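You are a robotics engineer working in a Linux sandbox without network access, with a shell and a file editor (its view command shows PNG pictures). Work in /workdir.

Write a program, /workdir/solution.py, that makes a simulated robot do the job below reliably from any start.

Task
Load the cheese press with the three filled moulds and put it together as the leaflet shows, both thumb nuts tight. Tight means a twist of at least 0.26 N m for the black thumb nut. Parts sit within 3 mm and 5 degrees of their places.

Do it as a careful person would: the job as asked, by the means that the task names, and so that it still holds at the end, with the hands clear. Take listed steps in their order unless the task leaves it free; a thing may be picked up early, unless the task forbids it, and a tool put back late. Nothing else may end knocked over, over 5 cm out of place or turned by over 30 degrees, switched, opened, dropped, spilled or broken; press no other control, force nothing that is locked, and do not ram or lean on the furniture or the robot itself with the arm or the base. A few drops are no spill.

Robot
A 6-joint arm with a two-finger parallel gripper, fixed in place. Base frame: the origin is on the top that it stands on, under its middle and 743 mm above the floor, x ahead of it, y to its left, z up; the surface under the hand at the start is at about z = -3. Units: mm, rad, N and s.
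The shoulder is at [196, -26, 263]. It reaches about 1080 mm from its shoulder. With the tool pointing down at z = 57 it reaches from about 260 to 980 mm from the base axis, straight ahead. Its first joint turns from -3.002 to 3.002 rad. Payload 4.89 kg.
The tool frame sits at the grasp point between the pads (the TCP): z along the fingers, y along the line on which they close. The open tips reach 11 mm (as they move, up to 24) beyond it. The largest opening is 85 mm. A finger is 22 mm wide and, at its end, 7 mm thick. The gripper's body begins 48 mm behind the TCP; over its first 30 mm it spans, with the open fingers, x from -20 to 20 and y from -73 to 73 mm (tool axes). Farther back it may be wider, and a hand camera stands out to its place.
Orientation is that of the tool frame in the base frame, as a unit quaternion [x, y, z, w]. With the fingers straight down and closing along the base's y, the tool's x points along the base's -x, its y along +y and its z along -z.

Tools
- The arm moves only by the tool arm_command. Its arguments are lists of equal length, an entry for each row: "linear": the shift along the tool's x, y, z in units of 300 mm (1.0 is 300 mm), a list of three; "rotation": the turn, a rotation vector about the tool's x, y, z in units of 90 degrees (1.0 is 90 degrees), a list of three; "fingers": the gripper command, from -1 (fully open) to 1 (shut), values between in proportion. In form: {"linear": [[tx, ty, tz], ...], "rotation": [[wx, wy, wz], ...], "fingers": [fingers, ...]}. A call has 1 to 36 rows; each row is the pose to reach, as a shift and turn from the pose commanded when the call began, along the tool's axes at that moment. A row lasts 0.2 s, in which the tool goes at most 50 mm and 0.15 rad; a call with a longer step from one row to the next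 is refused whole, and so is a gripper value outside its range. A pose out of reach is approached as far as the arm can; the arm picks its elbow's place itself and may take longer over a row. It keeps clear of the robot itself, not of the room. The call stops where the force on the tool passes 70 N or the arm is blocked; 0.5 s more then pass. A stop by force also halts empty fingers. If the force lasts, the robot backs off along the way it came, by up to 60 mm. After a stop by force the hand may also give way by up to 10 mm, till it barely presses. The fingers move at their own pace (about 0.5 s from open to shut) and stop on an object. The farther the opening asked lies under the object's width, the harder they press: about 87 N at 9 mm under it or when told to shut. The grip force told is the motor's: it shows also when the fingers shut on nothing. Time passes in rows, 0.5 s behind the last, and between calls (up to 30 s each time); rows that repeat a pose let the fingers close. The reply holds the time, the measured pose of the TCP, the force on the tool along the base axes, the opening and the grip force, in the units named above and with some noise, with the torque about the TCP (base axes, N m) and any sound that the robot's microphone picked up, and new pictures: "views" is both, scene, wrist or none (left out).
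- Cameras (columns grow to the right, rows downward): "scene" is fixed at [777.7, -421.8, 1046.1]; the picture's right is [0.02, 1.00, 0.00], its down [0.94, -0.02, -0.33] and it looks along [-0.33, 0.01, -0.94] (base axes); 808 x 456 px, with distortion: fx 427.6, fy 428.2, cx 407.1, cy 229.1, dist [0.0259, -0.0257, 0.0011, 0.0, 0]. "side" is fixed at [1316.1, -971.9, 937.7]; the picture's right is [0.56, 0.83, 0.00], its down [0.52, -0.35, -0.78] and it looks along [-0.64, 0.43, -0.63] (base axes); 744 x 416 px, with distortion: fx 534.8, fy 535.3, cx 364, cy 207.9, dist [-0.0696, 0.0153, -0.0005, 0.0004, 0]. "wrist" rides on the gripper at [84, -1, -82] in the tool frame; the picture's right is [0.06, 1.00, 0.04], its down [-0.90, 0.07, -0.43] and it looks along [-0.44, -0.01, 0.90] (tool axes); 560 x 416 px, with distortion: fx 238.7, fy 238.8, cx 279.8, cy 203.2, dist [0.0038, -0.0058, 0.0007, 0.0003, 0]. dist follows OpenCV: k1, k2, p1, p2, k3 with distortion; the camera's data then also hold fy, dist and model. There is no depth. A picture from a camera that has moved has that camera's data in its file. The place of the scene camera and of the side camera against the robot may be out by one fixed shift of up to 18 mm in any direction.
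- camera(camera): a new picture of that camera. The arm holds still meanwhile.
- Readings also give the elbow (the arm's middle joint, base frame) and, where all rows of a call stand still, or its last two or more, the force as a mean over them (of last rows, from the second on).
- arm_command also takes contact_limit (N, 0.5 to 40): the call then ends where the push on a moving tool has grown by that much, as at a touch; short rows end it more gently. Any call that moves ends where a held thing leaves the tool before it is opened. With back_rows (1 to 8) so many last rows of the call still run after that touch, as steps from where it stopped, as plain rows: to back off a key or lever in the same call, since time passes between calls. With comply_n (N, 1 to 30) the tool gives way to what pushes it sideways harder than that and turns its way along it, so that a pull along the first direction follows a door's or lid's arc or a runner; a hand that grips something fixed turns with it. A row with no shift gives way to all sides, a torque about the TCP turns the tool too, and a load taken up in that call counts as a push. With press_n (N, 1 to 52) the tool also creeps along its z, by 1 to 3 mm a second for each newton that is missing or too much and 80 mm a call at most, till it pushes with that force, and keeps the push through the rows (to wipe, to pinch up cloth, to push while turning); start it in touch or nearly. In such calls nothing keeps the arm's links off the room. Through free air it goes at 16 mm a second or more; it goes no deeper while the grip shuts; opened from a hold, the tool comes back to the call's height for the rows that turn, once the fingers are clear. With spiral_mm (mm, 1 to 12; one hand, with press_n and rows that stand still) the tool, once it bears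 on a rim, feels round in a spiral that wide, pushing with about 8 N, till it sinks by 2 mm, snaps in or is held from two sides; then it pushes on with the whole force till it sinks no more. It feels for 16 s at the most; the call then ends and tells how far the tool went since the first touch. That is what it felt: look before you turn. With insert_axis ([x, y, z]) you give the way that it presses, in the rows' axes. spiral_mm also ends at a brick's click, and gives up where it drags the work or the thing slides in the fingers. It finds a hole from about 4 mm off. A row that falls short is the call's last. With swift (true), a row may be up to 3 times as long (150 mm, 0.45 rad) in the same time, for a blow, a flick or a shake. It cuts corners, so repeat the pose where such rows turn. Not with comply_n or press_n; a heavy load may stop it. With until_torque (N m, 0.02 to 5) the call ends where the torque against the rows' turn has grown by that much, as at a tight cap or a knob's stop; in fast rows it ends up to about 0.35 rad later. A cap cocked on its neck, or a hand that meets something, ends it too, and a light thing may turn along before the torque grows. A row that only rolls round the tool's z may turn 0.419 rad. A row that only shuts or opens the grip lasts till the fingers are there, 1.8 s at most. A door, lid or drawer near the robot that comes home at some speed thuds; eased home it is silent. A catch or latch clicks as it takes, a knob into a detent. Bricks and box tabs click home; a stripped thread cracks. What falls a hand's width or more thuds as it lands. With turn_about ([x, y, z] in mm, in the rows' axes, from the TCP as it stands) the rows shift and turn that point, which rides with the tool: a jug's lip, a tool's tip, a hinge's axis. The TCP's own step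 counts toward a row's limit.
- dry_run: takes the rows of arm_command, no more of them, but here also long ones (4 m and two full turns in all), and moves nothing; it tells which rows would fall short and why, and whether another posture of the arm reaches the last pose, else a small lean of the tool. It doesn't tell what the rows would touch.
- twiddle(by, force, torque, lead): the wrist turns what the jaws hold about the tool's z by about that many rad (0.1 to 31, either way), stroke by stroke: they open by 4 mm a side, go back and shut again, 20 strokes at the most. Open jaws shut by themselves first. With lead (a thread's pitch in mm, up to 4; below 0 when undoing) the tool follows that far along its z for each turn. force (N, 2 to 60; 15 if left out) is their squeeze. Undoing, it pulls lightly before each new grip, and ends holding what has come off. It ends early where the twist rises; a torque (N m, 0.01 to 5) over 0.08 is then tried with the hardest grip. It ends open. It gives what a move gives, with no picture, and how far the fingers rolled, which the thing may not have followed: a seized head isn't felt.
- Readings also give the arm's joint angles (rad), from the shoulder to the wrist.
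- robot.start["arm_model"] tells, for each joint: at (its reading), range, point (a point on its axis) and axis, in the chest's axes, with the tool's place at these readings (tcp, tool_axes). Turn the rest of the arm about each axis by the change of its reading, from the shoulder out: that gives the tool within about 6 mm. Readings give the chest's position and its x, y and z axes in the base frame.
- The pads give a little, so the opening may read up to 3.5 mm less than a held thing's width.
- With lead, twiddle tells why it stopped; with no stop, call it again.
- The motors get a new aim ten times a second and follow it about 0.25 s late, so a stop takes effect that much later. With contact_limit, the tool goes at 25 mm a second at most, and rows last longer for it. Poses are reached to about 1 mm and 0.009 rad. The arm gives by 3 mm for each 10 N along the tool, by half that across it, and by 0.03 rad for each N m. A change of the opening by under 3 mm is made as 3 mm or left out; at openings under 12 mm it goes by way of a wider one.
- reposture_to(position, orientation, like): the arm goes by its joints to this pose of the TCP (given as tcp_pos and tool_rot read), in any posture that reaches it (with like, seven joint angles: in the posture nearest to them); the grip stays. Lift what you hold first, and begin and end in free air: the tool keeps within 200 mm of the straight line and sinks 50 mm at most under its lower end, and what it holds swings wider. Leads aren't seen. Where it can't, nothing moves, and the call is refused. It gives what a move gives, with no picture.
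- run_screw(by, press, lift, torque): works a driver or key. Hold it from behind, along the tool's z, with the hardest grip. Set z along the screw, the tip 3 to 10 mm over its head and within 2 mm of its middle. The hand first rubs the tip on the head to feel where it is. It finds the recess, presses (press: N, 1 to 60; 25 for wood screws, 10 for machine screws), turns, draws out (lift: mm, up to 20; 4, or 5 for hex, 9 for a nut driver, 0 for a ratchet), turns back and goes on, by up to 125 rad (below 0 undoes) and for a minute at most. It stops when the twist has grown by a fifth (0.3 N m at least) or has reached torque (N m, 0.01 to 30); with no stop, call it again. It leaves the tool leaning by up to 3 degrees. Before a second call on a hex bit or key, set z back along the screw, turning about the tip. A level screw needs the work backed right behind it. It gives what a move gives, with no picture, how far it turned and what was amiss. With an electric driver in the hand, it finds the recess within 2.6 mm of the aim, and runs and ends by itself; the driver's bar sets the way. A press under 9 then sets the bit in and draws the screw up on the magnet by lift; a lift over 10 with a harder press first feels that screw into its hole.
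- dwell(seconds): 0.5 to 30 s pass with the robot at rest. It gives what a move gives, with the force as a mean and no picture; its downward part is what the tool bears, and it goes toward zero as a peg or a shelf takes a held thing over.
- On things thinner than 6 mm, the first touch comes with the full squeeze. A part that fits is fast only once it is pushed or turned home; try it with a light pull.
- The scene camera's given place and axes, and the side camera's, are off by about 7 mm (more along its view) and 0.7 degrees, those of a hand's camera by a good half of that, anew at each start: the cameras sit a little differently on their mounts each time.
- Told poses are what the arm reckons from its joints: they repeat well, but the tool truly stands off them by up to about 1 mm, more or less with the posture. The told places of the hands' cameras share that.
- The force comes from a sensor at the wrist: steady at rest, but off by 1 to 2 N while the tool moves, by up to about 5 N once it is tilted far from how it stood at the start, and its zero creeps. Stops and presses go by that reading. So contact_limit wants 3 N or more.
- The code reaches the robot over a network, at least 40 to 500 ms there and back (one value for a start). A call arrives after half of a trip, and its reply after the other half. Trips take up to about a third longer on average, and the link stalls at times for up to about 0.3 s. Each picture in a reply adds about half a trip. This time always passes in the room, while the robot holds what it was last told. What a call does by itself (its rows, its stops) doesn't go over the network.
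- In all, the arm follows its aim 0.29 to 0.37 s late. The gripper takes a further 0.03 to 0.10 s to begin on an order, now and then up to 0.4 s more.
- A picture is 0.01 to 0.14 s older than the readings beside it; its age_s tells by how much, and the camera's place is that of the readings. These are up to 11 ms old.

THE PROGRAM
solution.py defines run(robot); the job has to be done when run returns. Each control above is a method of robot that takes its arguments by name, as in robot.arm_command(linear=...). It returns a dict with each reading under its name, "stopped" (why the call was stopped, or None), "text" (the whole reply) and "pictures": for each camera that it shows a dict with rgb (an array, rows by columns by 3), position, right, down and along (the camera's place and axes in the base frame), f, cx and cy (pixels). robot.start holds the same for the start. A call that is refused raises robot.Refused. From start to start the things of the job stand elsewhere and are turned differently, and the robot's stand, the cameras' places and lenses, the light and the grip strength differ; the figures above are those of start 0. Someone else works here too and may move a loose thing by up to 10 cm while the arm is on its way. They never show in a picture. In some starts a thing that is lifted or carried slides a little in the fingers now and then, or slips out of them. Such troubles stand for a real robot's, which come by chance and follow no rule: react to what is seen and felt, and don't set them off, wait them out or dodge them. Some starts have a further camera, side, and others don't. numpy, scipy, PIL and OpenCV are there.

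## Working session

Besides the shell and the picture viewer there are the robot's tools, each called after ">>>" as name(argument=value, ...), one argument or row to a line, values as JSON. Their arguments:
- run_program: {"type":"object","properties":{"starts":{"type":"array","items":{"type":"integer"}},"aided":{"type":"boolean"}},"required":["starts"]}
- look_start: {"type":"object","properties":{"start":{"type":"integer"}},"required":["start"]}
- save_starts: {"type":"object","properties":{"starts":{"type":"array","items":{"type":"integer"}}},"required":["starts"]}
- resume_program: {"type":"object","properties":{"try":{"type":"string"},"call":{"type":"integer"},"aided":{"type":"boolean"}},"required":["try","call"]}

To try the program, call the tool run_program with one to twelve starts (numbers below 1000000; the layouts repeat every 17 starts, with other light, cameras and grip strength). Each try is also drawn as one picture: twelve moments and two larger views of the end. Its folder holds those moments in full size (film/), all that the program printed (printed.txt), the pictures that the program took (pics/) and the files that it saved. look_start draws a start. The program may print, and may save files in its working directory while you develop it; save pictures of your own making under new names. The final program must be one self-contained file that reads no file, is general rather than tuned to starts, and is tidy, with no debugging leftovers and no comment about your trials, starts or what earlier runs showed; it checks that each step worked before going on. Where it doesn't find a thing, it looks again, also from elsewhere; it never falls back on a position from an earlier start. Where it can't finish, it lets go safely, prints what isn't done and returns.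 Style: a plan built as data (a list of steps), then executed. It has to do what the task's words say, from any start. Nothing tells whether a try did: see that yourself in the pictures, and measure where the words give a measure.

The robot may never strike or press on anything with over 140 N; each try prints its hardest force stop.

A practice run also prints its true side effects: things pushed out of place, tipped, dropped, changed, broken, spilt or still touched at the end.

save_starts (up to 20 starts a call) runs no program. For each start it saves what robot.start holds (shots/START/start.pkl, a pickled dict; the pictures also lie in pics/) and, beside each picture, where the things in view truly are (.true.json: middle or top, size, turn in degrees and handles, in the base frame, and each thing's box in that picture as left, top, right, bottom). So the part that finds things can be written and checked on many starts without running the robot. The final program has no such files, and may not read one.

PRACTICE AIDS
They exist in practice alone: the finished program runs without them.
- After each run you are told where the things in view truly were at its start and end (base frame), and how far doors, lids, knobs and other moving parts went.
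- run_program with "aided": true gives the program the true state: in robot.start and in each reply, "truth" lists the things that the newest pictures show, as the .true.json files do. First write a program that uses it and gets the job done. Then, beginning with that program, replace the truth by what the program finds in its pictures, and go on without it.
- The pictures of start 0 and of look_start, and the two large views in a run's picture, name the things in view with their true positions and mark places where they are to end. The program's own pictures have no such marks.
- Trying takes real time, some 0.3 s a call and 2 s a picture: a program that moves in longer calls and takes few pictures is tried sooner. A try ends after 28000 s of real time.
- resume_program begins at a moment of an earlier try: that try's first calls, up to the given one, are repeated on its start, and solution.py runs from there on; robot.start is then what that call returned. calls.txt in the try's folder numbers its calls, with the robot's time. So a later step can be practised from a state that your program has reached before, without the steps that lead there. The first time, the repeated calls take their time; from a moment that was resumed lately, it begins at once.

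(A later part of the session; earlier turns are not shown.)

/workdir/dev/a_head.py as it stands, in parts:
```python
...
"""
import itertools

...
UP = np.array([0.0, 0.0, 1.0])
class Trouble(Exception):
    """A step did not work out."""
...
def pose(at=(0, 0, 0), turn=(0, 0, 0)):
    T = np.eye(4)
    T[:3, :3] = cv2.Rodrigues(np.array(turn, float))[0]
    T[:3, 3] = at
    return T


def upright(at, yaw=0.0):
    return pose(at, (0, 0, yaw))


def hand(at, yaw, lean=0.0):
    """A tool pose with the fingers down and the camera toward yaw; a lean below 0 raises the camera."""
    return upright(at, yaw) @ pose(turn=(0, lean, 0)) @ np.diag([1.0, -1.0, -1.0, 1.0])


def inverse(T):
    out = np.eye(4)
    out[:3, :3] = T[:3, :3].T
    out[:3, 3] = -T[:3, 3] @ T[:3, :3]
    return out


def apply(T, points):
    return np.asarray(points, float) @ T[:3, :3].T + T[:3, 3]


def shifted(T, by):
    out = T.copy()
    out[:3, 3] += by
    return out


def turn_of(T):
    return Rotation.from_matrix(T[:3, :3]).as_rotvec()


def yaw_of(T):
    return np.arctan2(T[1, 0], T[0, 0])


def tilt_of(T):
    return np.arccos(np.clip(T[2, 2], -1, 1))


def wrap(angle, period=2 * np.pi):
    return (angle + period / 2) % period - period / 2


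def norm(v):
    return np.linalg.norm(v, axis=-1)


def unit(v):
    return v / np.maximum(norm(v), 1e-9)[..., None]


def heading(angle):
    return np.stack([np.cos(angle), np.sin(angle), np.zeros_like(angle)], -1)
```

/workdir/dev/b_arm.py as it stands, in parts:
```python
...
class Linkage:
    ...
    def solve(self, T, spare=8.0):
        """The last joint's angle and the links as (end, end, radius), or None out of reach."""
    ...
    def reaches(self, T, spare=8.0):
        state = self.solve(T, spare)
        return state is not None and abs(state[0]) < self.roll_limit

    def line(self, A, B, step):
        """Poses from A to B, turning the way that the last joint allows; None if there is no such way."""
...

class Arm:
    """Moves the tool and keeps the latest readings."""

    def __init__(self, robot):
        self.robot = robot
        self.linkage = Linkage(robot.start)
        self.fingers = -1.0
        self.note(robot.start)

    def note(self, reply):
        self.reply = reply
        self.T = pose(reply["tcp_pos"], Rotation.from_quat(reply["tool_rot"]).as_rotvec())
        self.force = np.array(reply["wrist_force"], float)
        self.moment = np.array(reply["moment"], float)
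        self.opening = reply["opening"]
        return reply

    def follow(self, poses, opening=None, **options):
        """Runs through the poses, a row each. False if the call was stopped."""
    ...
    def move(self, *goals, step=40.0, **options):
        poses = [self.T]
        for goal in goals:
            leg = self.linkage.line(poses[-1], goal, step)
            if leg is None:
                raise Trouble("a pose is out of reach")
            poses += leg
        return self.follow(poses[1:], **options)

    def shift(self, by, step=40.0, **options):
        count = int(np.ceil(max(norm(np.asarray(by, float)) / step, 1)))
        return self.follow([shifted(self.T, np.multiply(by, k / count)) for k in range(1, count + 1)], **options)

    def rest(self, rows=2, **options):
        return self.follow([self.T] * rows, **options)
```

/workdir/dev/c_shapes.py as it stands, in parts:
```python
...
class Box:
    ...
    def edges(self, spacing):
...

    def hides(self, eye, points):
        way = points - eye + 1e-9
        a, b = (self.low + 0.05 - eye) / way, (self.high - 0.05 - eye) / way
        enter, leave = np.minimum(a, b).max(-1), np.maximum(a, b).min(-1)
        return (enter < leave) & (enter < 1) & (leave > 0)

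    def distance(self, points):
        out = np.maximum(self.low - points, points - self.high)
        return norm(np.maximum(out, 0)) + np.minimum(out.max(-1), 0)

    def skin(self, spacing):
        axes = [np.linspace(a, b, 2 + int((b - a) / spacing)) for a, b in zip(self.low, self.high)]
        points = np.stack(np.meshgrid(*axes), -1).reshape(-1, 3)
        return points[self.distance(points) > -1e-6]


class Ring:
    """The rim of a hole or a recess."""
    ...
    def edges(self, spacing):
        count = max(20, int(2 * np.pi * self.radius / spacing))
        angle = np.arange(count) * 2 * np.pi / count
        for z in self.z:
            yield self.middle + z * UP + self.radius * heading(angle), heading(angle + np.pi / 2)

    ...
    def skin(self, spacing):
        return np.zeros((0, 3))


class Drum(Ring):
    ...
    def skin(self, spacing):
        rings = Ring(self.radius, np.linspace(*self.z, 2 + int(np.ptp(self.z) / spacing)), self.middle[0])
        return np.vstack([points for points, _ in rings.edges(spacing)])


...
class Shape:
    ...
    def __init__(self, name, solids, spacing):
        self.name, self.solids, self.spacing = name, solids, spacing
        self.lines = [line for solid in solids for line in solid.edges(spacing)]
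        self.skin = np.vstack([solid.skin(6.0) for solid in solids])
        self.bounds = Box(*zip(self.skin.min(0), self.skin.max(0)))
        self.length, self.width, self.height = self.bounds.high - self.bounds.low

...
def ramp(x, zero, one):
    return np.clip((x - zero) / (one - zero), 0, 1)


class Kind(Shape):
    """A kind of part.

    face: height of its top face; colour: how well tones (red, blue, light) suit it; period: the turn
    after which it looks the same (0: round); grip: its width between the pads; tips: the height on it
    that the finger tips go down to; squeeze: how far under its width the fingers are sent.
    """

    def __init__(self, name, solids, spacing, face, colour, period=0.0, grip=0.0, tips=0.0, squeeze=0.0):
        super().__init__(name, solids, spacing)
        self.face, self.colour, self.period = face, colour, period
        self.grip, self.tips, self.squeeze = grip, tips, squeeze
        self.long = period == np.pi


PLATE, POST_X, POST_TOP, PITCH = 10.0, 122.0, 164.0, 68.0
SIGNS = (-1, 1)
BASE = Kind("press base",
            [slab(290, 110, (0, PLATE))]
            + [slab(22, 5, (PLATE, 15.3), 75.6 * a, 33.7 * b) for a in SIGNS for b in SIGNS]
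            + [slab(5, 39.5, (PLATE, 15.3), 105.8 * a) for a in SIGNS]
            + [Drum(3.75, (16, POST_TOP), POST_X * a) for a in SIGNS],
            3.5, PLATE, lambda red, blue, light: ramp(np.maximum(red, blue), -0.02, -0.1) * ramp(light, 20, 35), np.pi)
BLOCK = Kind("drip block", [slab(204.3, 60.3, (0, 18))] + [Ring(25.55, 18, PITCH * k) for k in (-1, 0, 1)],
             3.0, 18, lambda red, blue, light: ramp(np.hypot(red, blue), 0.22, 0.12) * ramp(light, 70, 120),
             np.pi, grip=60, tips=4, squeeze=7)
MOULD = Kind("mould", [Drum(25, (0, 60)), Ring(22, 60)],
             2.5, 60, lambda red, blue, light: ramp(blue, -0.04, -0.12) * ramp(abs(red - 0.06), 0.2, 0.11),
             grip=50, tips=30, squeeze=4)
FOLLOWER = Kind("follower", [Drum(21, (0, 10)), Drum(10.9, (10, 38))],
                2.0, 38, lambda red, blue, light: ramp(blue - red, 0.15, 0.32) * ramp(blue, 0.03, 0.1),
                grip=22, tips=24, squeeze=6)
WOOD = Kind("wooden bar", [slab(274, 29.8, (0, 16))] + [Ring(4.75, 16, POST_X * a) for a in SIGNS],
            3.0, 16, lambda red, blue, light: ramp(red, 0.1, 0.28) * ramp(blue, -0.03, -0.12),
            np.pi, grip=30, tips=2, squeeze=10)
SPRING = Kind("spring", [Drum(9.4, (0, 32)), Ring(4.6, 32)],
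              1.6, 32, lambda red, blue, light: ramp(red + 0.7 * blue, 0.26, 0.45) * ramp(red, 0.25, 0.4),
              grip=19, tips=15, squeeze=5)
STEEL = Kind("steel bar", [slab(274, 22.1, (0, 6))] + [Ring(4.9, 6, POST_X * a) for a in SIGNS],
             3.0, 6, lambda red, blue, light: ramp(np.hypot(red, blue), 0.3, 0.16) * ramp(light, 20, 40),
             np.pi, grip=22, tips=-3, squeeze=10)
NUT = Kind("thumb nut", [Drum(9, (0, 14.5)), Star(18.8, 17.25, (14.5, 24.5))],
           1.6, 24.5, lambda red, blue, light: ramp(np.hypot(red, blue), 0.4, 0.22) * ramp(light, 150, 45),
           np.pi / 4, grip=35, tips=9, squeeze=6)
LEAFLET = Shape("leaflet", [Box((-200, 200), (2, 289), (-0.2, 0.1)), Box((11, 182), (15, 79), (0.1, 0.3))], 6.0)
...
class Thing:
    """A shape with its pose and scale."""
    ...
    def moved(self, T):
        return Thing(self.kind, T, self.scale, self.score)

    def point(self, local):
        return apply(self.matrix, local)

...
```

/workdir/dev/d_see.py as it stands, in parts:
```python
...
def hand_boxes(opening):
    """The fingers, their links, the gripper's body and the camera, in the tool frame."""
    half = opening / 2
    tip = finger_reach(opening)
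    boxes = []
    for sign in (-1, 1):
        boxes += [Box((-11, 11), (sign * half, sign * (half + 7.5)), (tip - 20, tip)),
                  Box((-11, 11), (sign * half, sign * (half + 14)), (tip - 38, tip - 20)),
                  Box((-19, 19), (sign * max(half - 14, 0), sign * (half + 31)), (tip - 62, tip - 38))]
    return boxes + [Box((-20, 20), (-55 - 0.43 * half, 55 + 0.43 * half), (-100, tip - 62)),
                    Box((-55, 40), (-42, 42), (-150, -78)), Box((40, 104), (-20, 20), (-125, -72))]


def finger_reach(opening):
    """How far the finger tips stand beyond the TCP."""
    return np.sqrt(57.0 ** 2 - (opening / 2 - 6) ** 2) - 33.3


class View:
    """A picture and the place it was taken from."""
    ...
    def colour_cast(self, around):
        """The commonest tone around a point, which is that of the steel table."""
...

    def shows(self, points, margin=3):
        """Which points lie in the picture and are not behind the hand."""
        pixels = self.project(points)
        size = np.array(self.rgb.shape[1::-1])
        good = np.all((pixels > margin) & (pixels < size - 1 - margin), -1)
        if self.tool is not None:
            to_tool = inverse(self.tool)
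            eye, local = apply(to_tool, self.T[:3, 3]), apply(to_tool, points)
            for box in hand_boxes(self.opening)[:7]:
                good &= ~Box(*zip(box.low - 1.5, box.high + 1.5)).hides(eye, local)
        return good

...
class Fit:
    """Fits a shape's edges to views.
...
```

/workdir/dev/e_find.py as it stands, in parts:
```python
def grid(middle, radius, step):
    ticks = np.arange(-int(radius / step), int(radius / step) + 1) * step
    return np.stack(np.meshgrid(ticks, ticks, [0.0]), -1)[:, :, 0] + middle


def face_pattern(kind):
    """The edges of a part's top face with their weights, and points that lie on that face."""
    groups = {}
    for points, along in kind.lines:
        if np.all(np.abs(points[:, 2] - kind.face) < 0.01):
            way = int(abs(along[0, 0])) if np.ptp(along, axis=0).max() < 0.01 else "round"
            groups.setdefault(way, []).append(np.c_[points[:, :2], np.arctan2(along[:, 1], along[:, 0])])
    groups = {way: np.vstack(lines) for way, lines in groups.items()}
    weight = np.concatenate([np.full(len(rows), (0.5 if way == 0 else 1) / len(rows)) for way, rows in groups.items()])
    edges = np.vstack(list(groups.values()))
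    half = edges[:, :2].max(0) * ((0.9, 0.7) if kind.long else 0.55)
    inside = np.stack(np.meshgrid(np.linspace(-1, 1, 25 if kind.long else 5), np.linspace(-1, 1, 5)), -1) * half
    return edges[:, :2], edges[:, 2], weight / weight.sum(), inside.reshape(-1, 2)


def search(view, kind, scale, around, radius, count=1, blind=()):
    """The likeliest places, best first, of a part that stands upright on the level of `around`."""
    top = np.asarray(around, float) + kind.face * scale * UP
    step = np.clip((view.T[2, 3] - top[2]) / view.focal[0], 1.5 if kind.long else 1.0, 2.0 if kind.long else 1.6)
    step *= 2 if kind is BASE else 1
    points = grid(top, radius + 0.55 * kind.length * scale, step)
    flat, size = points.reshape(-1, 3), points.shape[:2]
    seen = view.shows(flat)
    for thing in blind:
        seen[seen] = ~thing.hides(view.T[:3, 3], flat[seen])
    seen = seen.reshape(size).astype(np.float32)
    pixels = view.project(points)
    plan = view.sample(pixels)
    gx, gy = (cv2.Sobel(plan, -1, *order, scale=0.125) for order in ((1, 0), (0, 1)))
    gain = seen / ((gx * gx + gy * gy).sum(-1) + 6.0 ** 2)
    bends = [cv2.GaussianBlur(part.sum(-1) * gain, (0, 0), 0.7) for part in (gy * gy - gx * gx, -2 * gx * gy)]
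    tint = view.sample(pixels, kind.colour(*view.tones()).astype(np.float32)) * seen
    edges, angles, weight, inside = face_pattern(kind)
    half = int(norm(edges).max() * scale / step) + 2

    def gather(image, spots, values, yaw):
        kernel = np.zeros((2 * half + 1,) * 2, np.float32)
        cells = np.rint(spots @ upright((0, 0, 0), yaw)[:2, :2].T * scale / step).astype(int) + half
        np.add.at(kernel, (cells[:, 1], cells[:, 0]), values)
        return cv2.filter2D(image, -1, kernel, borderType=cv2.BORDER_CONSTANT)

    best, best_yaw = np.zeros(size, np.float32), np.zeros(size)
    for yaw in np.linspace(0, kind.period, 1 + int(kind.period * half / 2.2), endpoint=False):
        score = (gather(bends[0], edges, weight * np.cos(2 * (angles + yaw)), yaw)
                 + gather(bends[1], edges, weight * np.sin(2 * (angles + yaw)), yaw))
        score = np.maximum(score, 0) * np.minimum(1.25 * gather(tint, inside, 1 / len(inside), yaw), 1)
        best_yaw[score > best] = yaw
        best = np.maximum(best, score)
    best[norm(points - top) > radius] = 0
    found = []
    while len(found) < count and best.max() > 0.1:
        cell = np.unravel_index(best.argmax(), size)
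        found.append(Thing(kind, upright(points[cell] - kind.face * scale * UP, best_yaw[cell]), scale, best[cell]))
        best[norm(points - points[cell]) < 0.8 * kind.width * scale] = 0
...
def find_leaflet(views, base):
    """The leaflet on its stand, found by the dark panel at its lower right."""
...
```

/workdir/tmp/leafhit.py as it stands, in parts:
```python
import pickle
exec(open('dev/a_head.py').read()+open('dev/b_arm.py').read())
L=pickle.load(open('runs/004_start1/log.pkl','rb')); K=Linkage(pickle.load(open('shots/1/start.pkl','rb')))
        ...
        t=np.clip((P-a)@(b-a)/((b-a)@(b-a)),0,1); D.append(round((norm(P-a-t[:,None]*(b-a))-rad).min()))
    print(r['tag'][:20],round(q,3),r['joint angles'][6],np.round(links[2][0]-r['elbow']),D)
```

```bash
cd /workdir; python3 - <<'E'
s=open('dev/c_shapes.py').read()
s=s.replace('''that the finger tips go down to; squeeze: how far under its width the fingers are sent.''','''that the finger tips go down to; squeeze: how far under its width the fingers are sent; halo: the
    radius at which its colour has to be gone.''')
s=s.replace("tips=0.0, squeeze=0.0):","tips=0.0, squeeze=0.0, halo=0.0):").replace("self.grip, self.tips, self.squeeze = grip, tips, squeeze","self.grip, self.tips, self.squeeze, self.halo = grip, tips, squeeze, halo")
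s=s.replace("grip=19, tips=15, squeeze=5)","grip=19, tips=15, squeeze=5, halo=22)").replace("grip=35, tips=9, squeeze=6)","grip=35, tips=9, squeeze=6, halo=27)")
s=s.replace("* ramp(light, 150, 45),","* 1.2 * np.log(270 / (light + 10)),")
s=s.replace("ramp(red + 0.7 * blue, 0.26, 0.45) * ramp(red, 0.25, 0.4)","ramp((red + 0.8 * blue) * np.sqrt(light), 2.6, 4.4) * ramp(red, 0.2, 0.35)")
open('dev/c_shapes.py','w').write(s)
s=open('dev/e_find.py').read()
s=s.replace('''    """The edges of a part's top face with their weights, and points that lie on that face."""''','''    """The edges of a part's top face with angles and weights, and spots to weigh its colour at."""''')
s=s.replace('''    return edges[:, :2], edges[:, 2], weight / weight.sum(), inside.reshape(-1, 2)
''','''    spots = inside.reshape(-1, 2)
    shares = np.full(len(spots), 1 / len(spots))
    if kind.halo:
        spots = np.vstack([spots, kind.halo * heading(np.arange(24) * np.pi / 12)[:, :2]])
        shares = np.r_[shares, np.full(24, -1 / 24)]
    return edges[:, :2], edges[:, 2], weight / weight.sum(), spots, shares
''').replace("edges, angles, weight, inside = face_pattern(kind)","edges, angles, weight, inside, shares = face_pattern(kind)").replace("gather(tint, inside, 1 / len(inside), yaw)","gather(tint, inside, shares, yaw)")
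s=s.replace("1.5 if kind.long else 1.0, 2.0 if kind.long else 1.6)","1.8 if kind.long else 1.2, 2.2 if kind.long else 1.8)")
open('dev/e_find.py','w').write(s)
s=open('dev/b_arm.py').read()
s=s.replace("return self.follow(poses[1:], **options)","return self.follow(poses[1:] + poses[-1:], **options)")
s=s.replace('''class Arm:''','''def line_distance(points, a, b):
    share = np.clip((points - a) @ (b - a) / ((b - a) @ (b - a)), 0, 1)
    return norm(points - a - share[:, None] * (b - a))


class Arm:''')
s=s.rstrip()+'''

    def settle(self, goal, near=0.25):
        """Trims the pose until the readings agree with the goal."""
        for _ in range(4):
            miss = inverse(self.T) @ goal
            if norm((goal - self.T)[:2, 3]) < near and abs(miss[2, 3]) < 1 and norm(turn_of(miss)) < 0.016 * near:
                break
            self.move(goal, step=5.0)

    def hides(self, eye, points):
        """Which points the arm covers, seen from the eye."""
        state = self.linkage.solve(self.T, -5)
        links = (state[1] if state else []) + [(self.T[:3, 3], apply(self.T, (0, 0, -130)), 65),
                                               (self.linkage.origin * (1, 1, 0), self.linkage.origin, 130)]
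        rays = unit(points - eye)
        hidden = np.zeros(len(points), bool)
        for a, b, radius in links:
            for ball in np.linspace(a, b, 2 + int(norm(b - a) / 40)) - eye:
                hidden |= rays @ ball > np.sqrt(max(ball @ ball - (radius + 12) ** 2, 0))
        return hidden

'''
open('dev/b_arm.py','w').write(s)
E
cat > dev/f_cell.py <<'E'

# ------------------------------------------------------------------------------- the work place

LIES_AT = {BLOCK: 7, MOULD: 3, FOLLOWER: 3, WOOD: 18, SPRING: 4, STEEL: 18, NUT: 4}
WIDE = 85.0
HIGH = 330.0


class Cell:
    """What is known of the table, and ways across it that touch nothing."""

    def __init__(self, robot, wanted):
        self.robot = robot
        self.arm = Arm(robot)
        self.linkage = self.arm.linkage
        self.wanted = wanted
        self.mounts = []
        self.mount_error = np.eye(4)
        self.casts, self.offsets = {}, {}
        self.base = self.leaflet = self.held = None
        self.loose, self.fitted = [], {}

    # Pictures

    def look(self):
        view = View(self.robot.camera(camera="wrist")["pictures"]["wrist"], self.arm.opening)
        self.mounts.append(inverse(self.arm.T) @ view.told)
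        mount = np.mean(self.mounts, 0)
        view.tool = view.told @ inverse(pose(mount[:3, 3], turn_of(mount)))
        view.T = view.told @ self.mount_error
        view.cast = self.casts.get("wrist", view.cast)
        return view

    def overview(self, camera="scene"):
        view = View(self.robot.camera(camera=camera)["pictures"][camera])
        view.T = shifted(view.told, self.offsets.get(camera, 0))
        view.cast = view.colour_cast(self.base.at if self.base else view.middle())
        return view

    def missing(self, kind):
        return self.wanted.count(kind) - sum(thing.kind is kind for thing in self.fitted.values())

    def fixtures(self):
        return [thing for thing in (self.base, self.leaflet, *self.fitted.values()) if thing]

    def is_loose(self, thing):
        taken = any(other.kind is thing.kind and norm((other.at - thing.at)[:2]) < 12 for other in self.fitted.values())
        return not taken and 230 < norm((thing.at - self.linkage.origin)[:2]) < 1130

    def survey(self, kinds, camera="scene"):
        """Notes roughly where the loose parts are."""
        view = self.overview(camera)
        for kind in kinds:
            found = search(view, kind, self.base.scale, self.base.at + LIES_AT[kind] * UP, 480 if kind.long else 680,
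                           self.missing(kind) + 2, self.fixtures()[1:] + [self.arm])
            found = [thing for thing in found if self.is_loose(thing) and thing.score > 0.2]
            self.loose = [thing for thing in self.loose if thing.kind is not kind] + found[:self.missing(kind)]

    def scan(self, view, around, radius):
        """Brings the loose parts around a point up to date from a picture of the hand's camera."""
        for kind, level in LIES_AT.items():
            if not self.missing(kind):
                continue
            old = [thing for thing in self.loose if thing.kind is kind]
            if len(old) >= self.missing(kind) and all(norm(thing.at - around) > radius + 130 for thing in old):
                continue
            middle = np.r_[around[:2], self.base.at[2] + level]
            found = []
            for guess in search(view, kind, self.base.scale, middle, radius, self.missing(kind) + 1, self.fixtures()[1:]):
                if guess.score > 0.35:
                    thing = refine(guess, [view], depth=4, tilt=0.02 * kind.long, reaches=(4, 3, 2, 2))
                    thing.score = np.sqrt(thing.score * guess.score)
                    if thing.score > 0.52 and self.is_loose(thing):
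                        found.append(thing)
            found.sort(key=lambda thing: -thing.score)
            unseen = [thing for thing in old
                      if all(norm(thing.at - new.at) > 25 for new in found)
                      and (norm(thing.at - middle) > radius - 20 or not self.in_view(thing, view))]
            self.loose = [thing for thing in self.loose if thing.kind is not kind] + (found + unseen)[:self.missing(kind)]

    def in_view(self, thing, view):
        points = thing.point(thing.kind.skin[::5])
        return view.shows(points, 12).mean() > 0.9 and unit(view.T[:3, 3] - thing.at)[2] > 0.8

    # Room

    def obstacles(self, but=None):
        things = [thing for thing in self.fixtures() + self.loose if thing is not but]
        return np.vstack([np.zeros((0, 3))] + [thing.point(thing.kind.skin) for thing in things])

    def gaps(self, T, opening, points):
        """The room left around the fingers and around the rest of the hand."""
        local = apply(inverse(T), points)
        local = local[np.all(np.abs(local - (25, 0, -60)) < (110, 105, 120), 1)]
        gaps = []
        for box in hand_boxes(opening):
            gaps.append(box.distance(local).min(initial=30.0))
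            if len(gaps) > 4:
                lowest = T[2, 3] + np.minimum(box.low * T[2, :3], box.high * T[2, :3]).sum()
                gaps.append(lowest - self.base.at[2] - 15)
        return min(gaps[:4]), min(gaps[4:])

    def arm_cost(self, T, points):
        """A price for the links coming near things; infinite out of reach."""
        state = self.linkage.solve(T, 4)
        if state is None or abs(state[0]) > self.linkage.roll_limit + 0.04:
            return np.inf
        points = points[points[:, 2] > self.base.at[2] + 100]
        gaps = np.array([line_distance(points, a, b).min(initial=500.0) - radius for a, b, radius in state[1]])
        return 1.2 * max(0, 3 - gaps[0]) + 0.3 * max(0, 15 - gaps[1:].min()) ** 2

    def route_cost(self, stops, opening, points):
        poses = [self.arm.T]
        for stop in stops:
            leg = self.linkage.line(poses[-1], stop, 25.0)
            if leg is None:
                return np.inf
            poses += leg
        cost = 0.3 * len(poses)
        for T in poses[1:]:
            near = points[(norm(points - T[:3, 3]) < 230) & (points[:, 2] > T[2, 3] - 110)]
            gap = min(self.gaps(T, opening, near))
            if self.held:
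                held = self.held.moved(T @ self.held.T)
                gap = min(gap, held.kind.bounds.distance(held.local(near)).min(initial=30.0))
            cost += 0.3 * max(0, 20 - gap) ** 2 + 1000 * (gap < -2) + 0.3 * self.arm_cost(T, points)
        return cost

    def raised(self, T, height):
        """The pose lifted to a height, and drawn toward the robot as far as it has to be."""
        T = shifted(T, max(height - T[2, 3], 0) * UP)
        inward = unit((self.linkage.origin - T[:3, 3]) * (1, 1, 0))
        return next((U for U in (shifted(T, k * inward) for k in range(0, 250, 5)) if self.linkage.solve(U, 6)), T)

    def travel(self, goal, opening=None):
        points = self.obstacles()
        width = max(self.arm.opening, opening or 0)
        routes = [[goal]] + [[self.raised(self.arm.T, height), self.raised(goal, height), goal]
                             for height in self.base.at[2] + np.array([130, 175, 220, 255, 290, 350])]
        costs = [self.route_cost(route, width, points) for route in routes]
        if min(costs) == np.inf:
            raise Trouble("there is no way to a pose")
        if not self.arm.move(*routes[np.argmin(costs)], opening=opening, step=30.0 if self.held else 45.0):
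            raise Trouble(f"the arm was stopped on its way ({self.arm.reply['stopped']})")

    def reachable(self, T):
        """The pose, or the nearest one turned about the vertical that the last joint allows."""
        turned = (upright(T[:3, 3], turn) @ pose(-T[:3, 3]) @ T for turn in (0, 0.15, -0.15, 0.3, -0.3))
        return next((U for U in turned if self.linkage.reaches(U)), None)

    # The press

    def spot_base(self, view, around, radius):
        scales = [self.base.scale] if self.base else (0.93, 1.0, 1.07)
        found = [thing for scale in scales for thing in search(view, BASE, scale, around, radius)]
        return max((thing for thing in found if thing.score > 0.25), key=lambda thing: thing.score, default=None)

    def view_press(self, stands):
        """Pictures from poses (x, y, z, yaw, lean) in the frame of the base, in the order that turns the hand least."""
        poses = [self.reachable(self.base.T @ hand(stand[:3], *np.radians(stand[3:]))) for stand in stands]
        poses = sorted((T for T in poses if T is not None), key=lambda T: self.linkage.solve(T)[0],
                       reverse=self.arm.reply["joint angles"][6] > 0)
        views = []
        for T in poses:
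            self.travel(T, WIDE)
            views.append(self.look())
        return views

    def calibrate(self, views, reaches):
        """Fits the base's pose, the parts' scale and the error of the camera's mount to the views."""
        base, error = self.base, self.mount_error

        def trial(x):
            return Thing(BASE, base.T @ upright(x[:3], x[3]), base.scale + x[4]), error @ pose(x[5:8], x[8:])

        def place(x, view):
            thing, mount = trial(x)
            return inverse(view.told @ mount) @ thing.matrix

        fit = Fit(BASE, views, place, (10, 10, 10, 0.1, 0.05, 4, 4, 4, 0.008, 0.008, 0.008), reaches)
        self.base, self.mount_error = trial(fit.x)
        for view in views:
            view.T = view.told @ self.mount_error
        return min(refine(self.base, [view], 0.01, 0.01, 1e-4, reaches=(2,)).score for view in views)

    def sight_press(self):
        """A first idea of where the base stands."""
        self.base = None
        stands = [self.arm.T] + [hand(self.linkage.origin * (1, 1, 0) + 620 * heading(angle), angle + np.pi)
                                 for angle in np.radians([10, -30, -70, 45])]
        for T in stands:
            self.arm.move(self.raised(self.arm.T, HIGH), self.raised(T, HIGH), opening=WIDE)
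            for take in (self.overview, self.look):
                view = take()
                self.base = self.spot_base(view, view.middle(), 500)
                if self.base:
                    return
        raise Trouble("the press base is not to be seen")

    def find_press(self):
        self.sight_press()
        self.arm.move(self.raised(hand(self.base.at, np.arctan2(*-self.base.at[1::-1])), HIGH))
        first = self.look()
        first.cast = self.casts["wrist"] = first.colour_cast(self.base.at)
        guess, self.base = self.base, None
        self.base = self.spot_base(first, guess.at, 150)
        if not self.base:
            raise Trouble("the press base is not where it seemed to be")
        views = self.view_press([(70, 0, 235, 0, -18), (0, 30, 235, 90, 12), (-70, 0, 235, 180, -18), (0, -30, 235, 270, 12)])
        if self.calibrate(views, (12, 10, 8, 6, 4, 3, 2, 2)) < 0.4:
            raise Trouble("the pictures of the press base do not agree")
        self.leaflet = find_leaflet(views + [first], self.base)
        views += self.view_press([(55, 0, 185, 0, -12), (0, -10, 95, 90, 0), (-55, 0, 185, 180, -12), (0, 10, 95, 270, 0)])
        if self.calibrate(views, (4, 3, 2, 2, 2)) < 0.4:
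            raise Trouble("the pictures of the press base do not agree")

    def stand_back(self):
        """Takes the arm to where it covers least of the table for the fixed camera."""
        eye = np.array(self.robot.start["pictures"]["scene"]["position"])
        table = grid(self.base.at, 480, 40).reshape(-1, 3)
        out = (self.base.at - self.linkage.origin)[:2]
        table = table[(norm(table - self.base.at) < 480) & ((table - self.base.at)[:, :2] @ unit(out) > -250)]
        points, options = self.obstacles(), []
        for angle in np.arctan2(out[1], out[0]) + np.radians(np.arange(-30, 61, 15)):
            T = hand(self.linkage.origin * (1, 1, 0) + 400 * heading(angle) + HIGH * UP, angle + np.pi)
            options.append((100 * self.arm.hides(eye, table, T).mean() + self.arm_cost(T, points), T))
        self.travel(min(options, key=lambda option: option[0])[1], WIDE)

    def find_parts(self):
        self.stand_back()
        view = self.overview()
        seen = self.spot_base(view, self.base.at, 60)
        if seen:
            self.offsets["scene"] = self.offsets.get("scene", 0) + self.base.at - seen.at
        self.leaflet = self.leaflet or find_leaflet([self.overview()], self.base)
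        self.survey([kind for kind in LIES_AT if self.missing(kind)])

E
python3 - <<'E'
s=open('/workdir/dev/b_arm.py').read()
s=s.replace('''    def hides(self, eye, points):
        """Which points the arm covers, seen from the eye."""
        state = self.linkage.solve(self.T, -5)
        links = (state[1] if state else []) + [(self.T[:3, 3], apply(self.T, (0, 0, -130)), 65),''','''    def hides(self, eye, points, T=None):
        """Which points the arm covers, seen from the eye."""
        T = self.T if T is None else T
        state = self.linkage.solve(T, -5)
        links = (state[1] if state else []) + [(T[:3, 3], apply(T, (0, 0, -130)), 65),''')
open('/workdir/dev/b_arm.py','w').write(s)
s=open('/workdir/dev/d_see.py').read()
a=s.index("    boxes = []"); b=s.index("def finger_reach")
s=s[:a]+'''    sizes = [(11, half, half + 7.5, 20, 0), (11, half, half + 14, 38, 20), (19, max(half - 14, 0), half + 31, 62, 38)]
    return [Box((-x, x), (sign * inner, sign * outer), (tip - back, tip - front))
            for x, inner, outer, back, front in sizes for sign in SIGNS] + [
        Box((-20, 20), (-55 - 0.43 * half, 55 + 0.43 * half), (-100, tip - 62)),
        Box((-55, 40), (-42, 42), (-150, -78)), Box((40, 104), (-20, 20), (-125, -72))]


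'''+s[b:]
s=s.replace('''    def shows(self''','''    def middle(self):
        """Where the camera's axis meets the level of the robot's foot."""
        return self.T[:3, 3] - self.T[:3, 2] * self.T[2, 3] / self.T[2, 2]

    def shows(self''')
open('/workdir/dev/d_see.py','w').write(s)
s=open('/workdir/dev/c_shapes.py').read()
s=s.replace("solid.skin(6.0)","solid.skin(2 * spacing)").replace('''        rings = Ring(self.radius, np.linspace(*self.z, 2 + int(np.ptp(self.z) / spacing)), self.middle[0])
        return np.vstack([points for points, _ in rings.edges(spacing)])''','''        count = 4 * int(np.ceil(1.6 * self.radius / spacing + 0.5))
        ring = self.middle + self.radius * heading(np.arange(count) * 2 * np.pi / count)
        return np.vstack([ring + z * UP for z in np.linspace(*self.z, 2 + int(np.ptp(self.z) / spacing))])''')
open('/workdir/dev/c_shapes.py','w').write(s)
E
cat > dev/g_job.py <<'E'

# -------------------------------------------------------------------------------------- the job

Step = namedtuple("Step", "action kind x entry seat", defaults=(None, 0.0, 0.0, 0.0))
RECESS, CURD = 20.0, 62.0
KNOBS = CURD + 38

PLAN = (
    [Step("find_press"), Step("find_parts"), Step("fit", BLOCK, 0.0, 15.5, PLATE)]
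    + [Step("fit", MOULD, PITCH * k, PLATE + 18, RECESS) for k in (0, -1, 1)]
    + [Step("fit", FOLLOWER, PITCH * k, RECESS + 60, CURD) for k in (0, -1, 1)]
    + [Step("fit", WOOD, 0.0, POST_TOP + 1, KNOBS)]
    + [Step("fit", SPRING, POST_X * k, POST_TOP + 1, KNOBS + 16) for k in SIGNS]
    + [Step("fit", STEEL, 0.0, POST_TOP + 1, KNOBS + 48)]
    + [Step("fit", NUT, POST_X * k, POST_TOP + 1, KNOBS + 54) for k in SIGNS]
    + [Step("tighten", NUT, POST_X * k) for k in SIGNS]
)


class Job(Cell):
    """The actions of the plan."""

    # Taking a part

    def grips(self, thing):
        """Tool poses that would hold the part, each with a price."""
        kind, scale = thing.kind, thing.scale
        if kind.long:
            yaws, slides = (0, np.pi), np.arange(-40, 41, 10)
        else:
            yaws, slides = np.radians(np.arange(22.5, 360, 45) if kind.period else np.arange(0, 360, 15)), (0,)
        tips = max(kind.tips * scale, 2 if thing.at[2] - self.base.at[2] < 13 * scale else -3)
        for lean in (0, -5, -10, -15, -20, -25, -30, -35, -40, -45, -50):
            for yaw, slide in itertools.product(yaws, slides):
                slant = np.radians(lean)
                pad = 8.0 if kind is not MOULD else 14.0
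                height = tips + pad * np.cos(slant) + 11 * abs(np.sin(slant)) * (kind.long or kind is NUT)
                T = (thing.T @ hand(slide * heading(yaw) + height * UP, yaw, slant)
                     @ pose((0, 0, pad - finger_reach(kind.grip * scale))))
                best = -20 if kind is BLOCK else 10 if kind.long else 0
                yield (8 - lean if lean else 0) + 0.3 * abs(slide - best), T

    def plan_grip(self, thing, step):
        """The best grip, the opening to come with, and two poses to look from on the way."""
        points = self.obstacles(but=thing)
        near = points[norm(points - thing.at) < 260]
        roll = self.arm.reply["joint angles"][6]
        best = (np.inf,)
        for price, T in self.grips(thing):
            if price >= best[0] or not self.linkage.reaches(T, 12):
                continue
            close, far = T @ pose((0, 0, -65)), T @ pose((0 if thing.kind.long else -50, 0, -150))
            far = self.raised(far, 0)
            if not (self.linkage.reaches(close) and self.linkage.reaches(far, 5)):
                continue
            price += abs(self.linkage.solve(T)[0] - roll) + max(self.arm_cost(U, points) for U in (T, close, far))
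            if thing.kind is BLOCK and price < best[0]:
                price += self.plan_seat(thing.moved(inverse(T) @ thing.T), step)[0]
            for spare, extra in ((18, 0), (12, 3), (7, 10)):
                opening = min(thing.kind.grip * thing.scale + spare, WIDE)
                if price + extra < best[0]:
                    fingers, body = np.min([self.gaps(U, opening, near) for U in (T, T @ pose((0, 0, -25)), close)], 0)
                    total = price + extra + 2 * max(0, 5 - fingers) ** 2 + 0.5 * max(0, 12 - body) ** 2
                    if total < best[0]:
                        best = (total, T, opening, close, far)
        if best[0] == np.inf:
            raise Trouble(f"the {thing.kind.name} is out of reach")
        return best

    def nearest(self, kind, at):
        return min((thing for thing in self.loose if thing.kind is kind), key=lambda thing: norm(thing.at - at), default=None)

    def approach(self, step):
        """Comes close over a part of the step's kind and measures it from two places."""
        kind = step.kind
        for _ in range(6):
            if not self.nearest(kind, self.base.at):
                self.find_parts()
            things = [thing for thing in self.loose if thing.kind is kind]
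            if not things:
                break
            plans = [self.plan_grip(thing, step) for thing in things]
            choice = np.argmin([plan[0] for plan in plans])
            self.travel(plans[choice][4], WIDE)
            far = self.look()
            self.scan(far, things[choice].at, 170)
            thing = self.nearest(kind, things[choice].at)
            if not thing or norm(thing.at - things[choice].at) > 40:
                continue
            self.travel(self.plan_grip(thing, step)[3])
            close = self.look()
            others = [other for other in self.loose + self.fixtures() if other is not thing]
            exact = refine(thing, [far, close], tilt=0.05 if kind.long else 0, reaches=(8, 6, 4, 3, 2, 2), others=others)
            if refine(exact, [close], 0.2, 0.2, 0.002, reaches=(2,), others=others).score > 0.45:
                self.loose[self.loose.index(thing)] = exact
                return exact
            self.scan(close, thing.at, 130)
        raise Trouble(f"no {kind.name} was found")

    def take(self, step):
        thing = self.approach(step)
        kind, arm = thing.kind, self.arm
        _, grip, opening, close, _ = self.plan_grip(thing, step)
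        self.travel(close, opening)
        arm.move(grip @ pose((0, 0, -(kind.height - kind.tips) * thing.scale - 14)), step=20.0)
        if not arm.move(grip, step=4.0, contact_limit=8):
            arm.move(close)
            raise Trouble(f"the fingers met something beside the {kind.name}")
        arm.settle(grip, 0.5)
        width = kind.grip * thing.scale
        arm.rest(3, opening=width - kind.squeeze)
        if not -4.5 < arm.opening - width < 3.5 or arm.reply["gripper_force"] < 5:
            arm.rest(3, opening=opening)
            arm.move(close)
            raise Trouble(f"the fingers did not close on the {kind.name}")
        view = self.look()
        self.loose.remove(thing)
        self.held = self.centred(thing.moved(inverse(view.tool) @ thing.T))
        self.held_seen = self.see_held(view, self.held)
        arm.move(grip @ pose((0, 0, -8)), close, step=15.0)

    @staticmethod
    def centred(held):
        """A part in the tool frame, as the closing pads leave it."""
        kind = held.kind
        across = held.T[1, :3]
        angle = np.arctan2(across[1], across[0])
        if kind.period:
            flat = np.pi / 2 if kind.long else np.pi / 8
            angle -= wrap(angle - flat, kind.period)
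        pivot = held.point((0, 0, kind.face))
        turn = np.cross(held.T[:3, :3] @ heading(angle), (0, 1, 0))
        return held.moved(pose(pivot * (1, 0, 1), turn) @ pose(-pivot) @ held.T)

    @staticmethod
    def see_held(view, held, reaches=(4, 3, 2, 2)):
        """Where the picture shows the held part, in the tool frame."""
        pads = np.array([0, 0, finger_reach(view.opening) - 8])

        def trial(x):
            return held.moved(pose(pads + x[:3], x[3:]) @ pose(-pads) @ held.T)

        fit = Fit(held.kind, [view], lambda x, _: inverse(view.T) @ view.tool @ trial(x).matrix,
                  (3, 0.5, 3, 0.005, 0.05, 0.005), reaches)
        seen = trial(fit.x)
        seen.score = fit.support
        return seen

    # Seating it

    def plan_seat(self, held, step):
        """The price of the best way to hold the part in its seat, and the part's turn on the base for it."""
        points = np.vstack([thing.point(thing.kind.skin) for thing in self.fixtures()])
        opening = held.kind.grip * held.scale + 10
        roll = self.arm.reply["joint angles"][6]
        best = (np.inf, 0.0)
        for turn in (0, np.pi) if held.kind.long else np.radians(np.arange(0, 360, 10)):
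            T = self.seat_pose(held, step, turn, step.seat)
            above = self.seat_pose(held, step, turn, step.entry + 25)
            if self.linkage.reaches(T) and self.linkage.reaches(above):
                angle = self.linkage.solve(T)[0]
                price = 5 * abs(angle + 1.5) if held.kind is NUT else abs(angle - roll)
                if price < best[0]:
                    fingers, body = np.min([self.gaps(U, opening, points) for U in (T, above)], 0)
                    price += self.arm_cost(T, points) + 2 * max(0, 4 - fingers) ** 2 + 0.5 * max(0, 16 - body) ** 2
                    best = min(best, (price, turn))
        return best

    def seat_pose(self, held, step, turn, height):
        return self.base.T @ upright(np.array([step.x, 0, height]) * self.base.scale, turn) @ inverse(held.T)

    def check_hold(self, view):
        """Follows a slide of the part in the fingers."""
        seen = self.see_held(view, self.held_seen, (10, 7, 5, 3, 2, 2))
        kind = seen.kind
        if self.arm.reply["gripper_force"] < 5 or seen.score < 0.3:
            raise Trouble(f"the {kind.name} has left the fingers")
        slide = norm(seen.point(kind.skin) - self.held_seen.point(kind.skin)).max()
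        if slide > 1.2:
            self.held = self.held.moved(seen.T @ inverse(self.held_seen.T) @ self.held.T)
            self.held_seen = seen
        return slide <= 1.2

    def check_base(self, view):
        others = list(self.fitted.values()) + ([self.held.moved(view.tool @ self.held.T)] if self.held else [])
        seen = refine(self.base, [view], 3, 0.01, 0.02, reaches=(4, 3, 2, 2), others=others)
        return seen

    def seat(self, step):
        arm, kind, scale = self.arm, step.kind, self.base.scale
        self.check_hold(self.look())
        price, turn = self.plan_seat(self.held, step)
        if price == np.inf:
            raise Trouble(f"the place of the {kind.name} is out of reach")
        for _ in range(3):
            self.travel(self.seat_pose(self.held, step, turn, step.entry + 22))
            view = self.look()
            self.check_base(view)
            if self.check_hold(view):
                break
        entry = self.seat_pose(self.held, step, turn, step.entry + 4)
        arm.move(entry, step=8.0)
        arm.settle(entry)
        if arm.shift(-11 * UP, step=1.0, contact_limit=5):
            free = (step.entry - step.seat) * scale - 12
            if free < 1 or arm.shift(-free * UP, step=3.0, contact_limit=10):
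                arm.shift(-18 * UP, step=1.0, contact_limit=5)
        arm.rest()
        self.felt(step)
        if kind is NUT:
            self.screw()
        view = self.look()
        placed = self.held.moved(view.tool @ self.held.T)
        arm.rest(3, opening=kind.grip * scale + 10)
        self.held = None
        self.fitted[kind, step.x] = placed
        arm.shift(45 * UP, step=15.0)
        view = self.look()
        self.check_base(view)

    def felt(self, step):
        return self.base.local((self.arm.T @ self.held.T)[:3, 3])

    def screw(self):
        for _ in range(4):
            reply = self.arm.note(self.robot.twiddle(by=31, force=15, torque=0.35, lead=1.25))
            if reply["stopped"]:
                break

    def fit(self, step):
        self.take(step)
        self.seat(step)

    def tighten(self, step):
        pass


def run(robot):
    job = Job(robot, [step.kind for step in PLAN if step.action == "fit"])
    for step in PLAN:
        if step.kind:
            getattr(job, step.action)(step)
        else:
            getattr(job, step.action)()
E
sed -i 's/^import itertools/import itertools\nfrom collections import namedtuple/' dev/a_head.py
cat > dev/debug.py <<'E'


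# ---- development wrapper
import pickle as _pk, time as _tm, sys as _sys, traceback as _tb
np.set_printoptions(suppress=True, linewidth=200, precision=2)
_LOG=[]; _N=[0]; _F=open('dbg.txt','w'); _T=[0]
def _p(*a): print(f'[{_N[0]} {_T[0]:.0f}s]',*a,file=_F,flush=True)
def _d(t): return f"{t.kind.name} {t.at.round(1)} yaw {np.degrees(yaw_of(t.T)):.1f} tilt {np.degrees(tilt_of(t.T)):.1f} sc {t.score:.2f}" if t else None
def _rel(a,b):
    m=a.point((0,0,a.kind.height/2))-b.point((0,0,b.kind.height/2)); return f"d {m.round(2)} r {np.degrees(turn_of(a.T@inverse(b.T))).round(2)} sc {a.score:.2f}"
class _Spy:
    def __init__(s,r): s.r=r; s.start=r.start; s.Refused=r.Refused
    def __getattr__(s,n):
        def call(**k):
            _N[0]+=1; r=getattr(s.r,n)(**k); _T[0]=r.get('time',_T[0])
            if n!='camera':
                known=('time','tcp_pos','tool_rot','wrist_force','moment','opening','gripper_force','joint','elbow','chest')
                extra=[l for l in r['text'].split('\n') if not l.startswith(known)]
                _p('   .',n if n!='arm_command' else len(k['linear']),{a:b for a,b in k.items() if a not in('linear','rotation','fingers')} or '',r['tcp_pos'],'F',r['wrist_force'],'M',r['moment'],'o',r['opening'],r['gripper_force'],('STOP '+str(r['stopped'])) if r['stopped'] else '',extra or '')
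            if 'truth' in r: s.truth=r['truth']
            s.last=r
            return r
        return call
def _wrap(cls,name,after):
    f=getattr(cls,name,None)
    if f is None: return
    def g(self,*a,**k):
        pre=dict(vars(self))
        try: r=f(self,*a,**k)
        except Trouble as e: _p('TROUBLE in',name,e); raise
        after(self,pre,r,*a); return r
    setattr(cls,name,g)
def _pack(t): return t and (t.kind.name,t.T,t.scale,t.score)
def _look(s,pre,v,*a):
    _LOG.append(dict(n=_N[0],tag=_sys._getframe(2).f_code.co_name,pictures=s.robot.last['pictures'],tool=v.tool,T=v.T,opening=v.opening,cast=v.cast,truth=s.robot.last.get('truth'),base=_pack(s.base),leaflet=_pack(s.leaflet),held=_pack(s.held),loose=[_pack(t) for t in s.loose],fitted=[_pack(t) for t in s.fitted.values()]))
_wrap(Cell,'look',_look); _wrap(Cell,'overview',_look)
_wrap(Cell,'calibrate',lambda s,p,r,*a:_p('calib',round(r,2),_d(s.base),round(s.base.scale*290,1),s.mount_error[:3,3],np.degrees(turn_of(s.mount_error))))
_wrap(Cell,'find_parts',lambda s,p,r,*a:_p('leaflet',_d(s.leaflet),'\n   '+'\n   '.join(map(_d,s.loose))))
_wrap(Cell,'scan',lambda s,p,r,*a:_p('scan +',[_d(t) for t in s.loose if t not in p['loose']],'-',[_d(t) for t in p['loose'] if all(norm(t.at-u.at)>20 for u in s.loose)]))
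_wrap(Job,'approach',lambda s,p,r,*a:_p('approach',_d(r)))
_wrap(Job,'plan_grip',lambda s,p,r,*a:_p('  grip',a[0].kind.name,round(r[0],1),*(['lean',round(180-np.degrees(tilt_of(r[1]))),'open',round(r[2])] if len(r)>1 and r[1] is not None else [])))
_wrap(Job,'take',lambda s,p,r,*a:_p('held',_d(s.held),'seen',_rel(s.held_seen,s.held)))
_wrap(Job,'felt',lambda s,p,r,*a:_p('felt',a[0].kind.name,r,'seat',a[0].x,a[0].seat,'F',s.arm.force,s.arm.moment))
_sh=Job.see_held
def _see(view,held,*a,**k):
    r=_sh(view,held,*a,**k); _p('  see_held',_rel(r,held)); return r
Job.see_held=staticmethod(_see)
_rf=refine
def refine(thing,views,*a,**k):
    r=_rf(thing,views,*a,**k); who=_sys._getframe(1).f_code.co_name
    if who not in('scan','<genexpr>','identify'): _p('  refine',who,thing.kind.name,_rel(r,thing))
    return r
_run=run
def run(robot):
    t0=_tm.time()
    try: _run(_Spy(robot))
    except Exception: _p(_tb.format_exc()); print(_tb.format_exc()[-400:])
    finally:
        _p('real',round(_tm.time()-t0),'cpu',round(_tm.process_time())); _pk.dump(_LOG,open('log.pkl','wb'))
E
cat > build.sh <<'E'
#!/bin/bash
cd /workdir; cat dev/[a-z]_*.py > solution.py; [ "$1" = final ] || cat dev/debug.py >> solution.py; python3 -m py_compile solution.py
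E
chmod +x build.sh; ./build.sh
```

```text
(no output)
```

>>> run_program(
  starts=[3],
  aided=true,
)

```text
start 3: the program ran to its end; ended at 51 s after 23 calls; force stops 0; side effects: none; picture: runs/007_start3/film.png
truly, at the start (base frame, mm): cheese press base middle [524.0, -297.0, 87.0], turned -54.0 degrees; filled cheese mould middle [201.0, -513.0, 35.0], turned 161.0 degrees; blue follower middle [204.0, -577.0, 23.0], turned 73.0 degrees; filled cheese mould middle [275.0, -496.0, 35.0], turned 76.0 degrees; blue follower middle [295.0, -640.0, 19.0], turned -102.0 degrees; filled cheese mould middle [302.0, -392.0, 35.0], turned 28.0 degrees; blue follower middle [430.0, -517.0, 19.0], turned 59.0 degrees; wooden press bar middle [705.0, -123.0, 26.0], turned -50.0 degrees; steel top bar middle [756.0, -81.0, 21.0], turned -50.0 degrees; white drip block middle [643.0, -160.0, 17.0], turned -50.0 degrees; red spring middle [758.0, 175.0, 16.0], turned -145.0 degrees; red spring middle [856.0, -57.0, 24.0], turned 158.0 degrees; black thumb nut middle [718.0, 36.0, 21.0], turned -171.0 degrees; black thumb nut middle [862.0, -129.0, 21.0], turned -120.0 degrees; steel curd tray middle [267.0, -486.0, 4.0], turned 38.0 degrees; cheese press leaflet middle [395.0, -4.0, 122.0], turned 52.0 degrees
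truly, at the end (base frame, mm): cheese press base middle [524.0, -297.0, 87.0], turned -54.0 degrees; filled cheese mould middle [201.0, -513.0, 35.0], turned 161.0 degrees; blue follower middle [204.0, -577.0, 23.0], turned 73.0 degrees; filled cheese mould middle [275.0, -496.0, 35.0], turned 76.0 degrees; blue follower middle [295.0, -640.0, 19.0], turned -102.0 degrees; filled cheese mould middle [302.0, -392.0, 35.0], turned 28.0 degrees; blue follower middle [430.0, -517.0, 19.0], turned 59.0 degrees; wooden press bar middle [705.0, -123.0, 26.0], turned -50.0 degrees; steel top bar middle [756.0, -81.0, 21.0], turned -50.0 degrees; white drip block middle [643.0, -160.0, 17.0], turned -50.0 degrees; red spring middle [758.0, 175.0, 16.0], turned -145.0 degrees; red spring middle [856.0, -57.0, 24.0], turned 158.0 degrees; black thumb nut middle [718.0, 36.0, 21.0], turned -171.0 degrees; black thumb nut middle [862.0, -129.0, 21.0], turned -120.0 degrees; steel curd tray middle [267.0, -486.0, 4.0], turned 38.0 degrees
h
    score = np.maximum(score, 0) * np.minimum(1.25 * gather(tint, inside, shares, yaw), 1)
                                                     ~~~~~~^^^^^^^^^^^^^^^^^^^^^^^^^^^
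  File "solution.py", line 651, in gather
    np.add.at(kernel, (cells[:, 1], cells[:, 0]), values)
    ~~~~~~~~~^^^^^^^^^^^^^^^^^^^^^^^^^^^^^^^^^^^^^^^^^^^^
IndexError: index 17 is out of bounds for axis 0 with size 15
```

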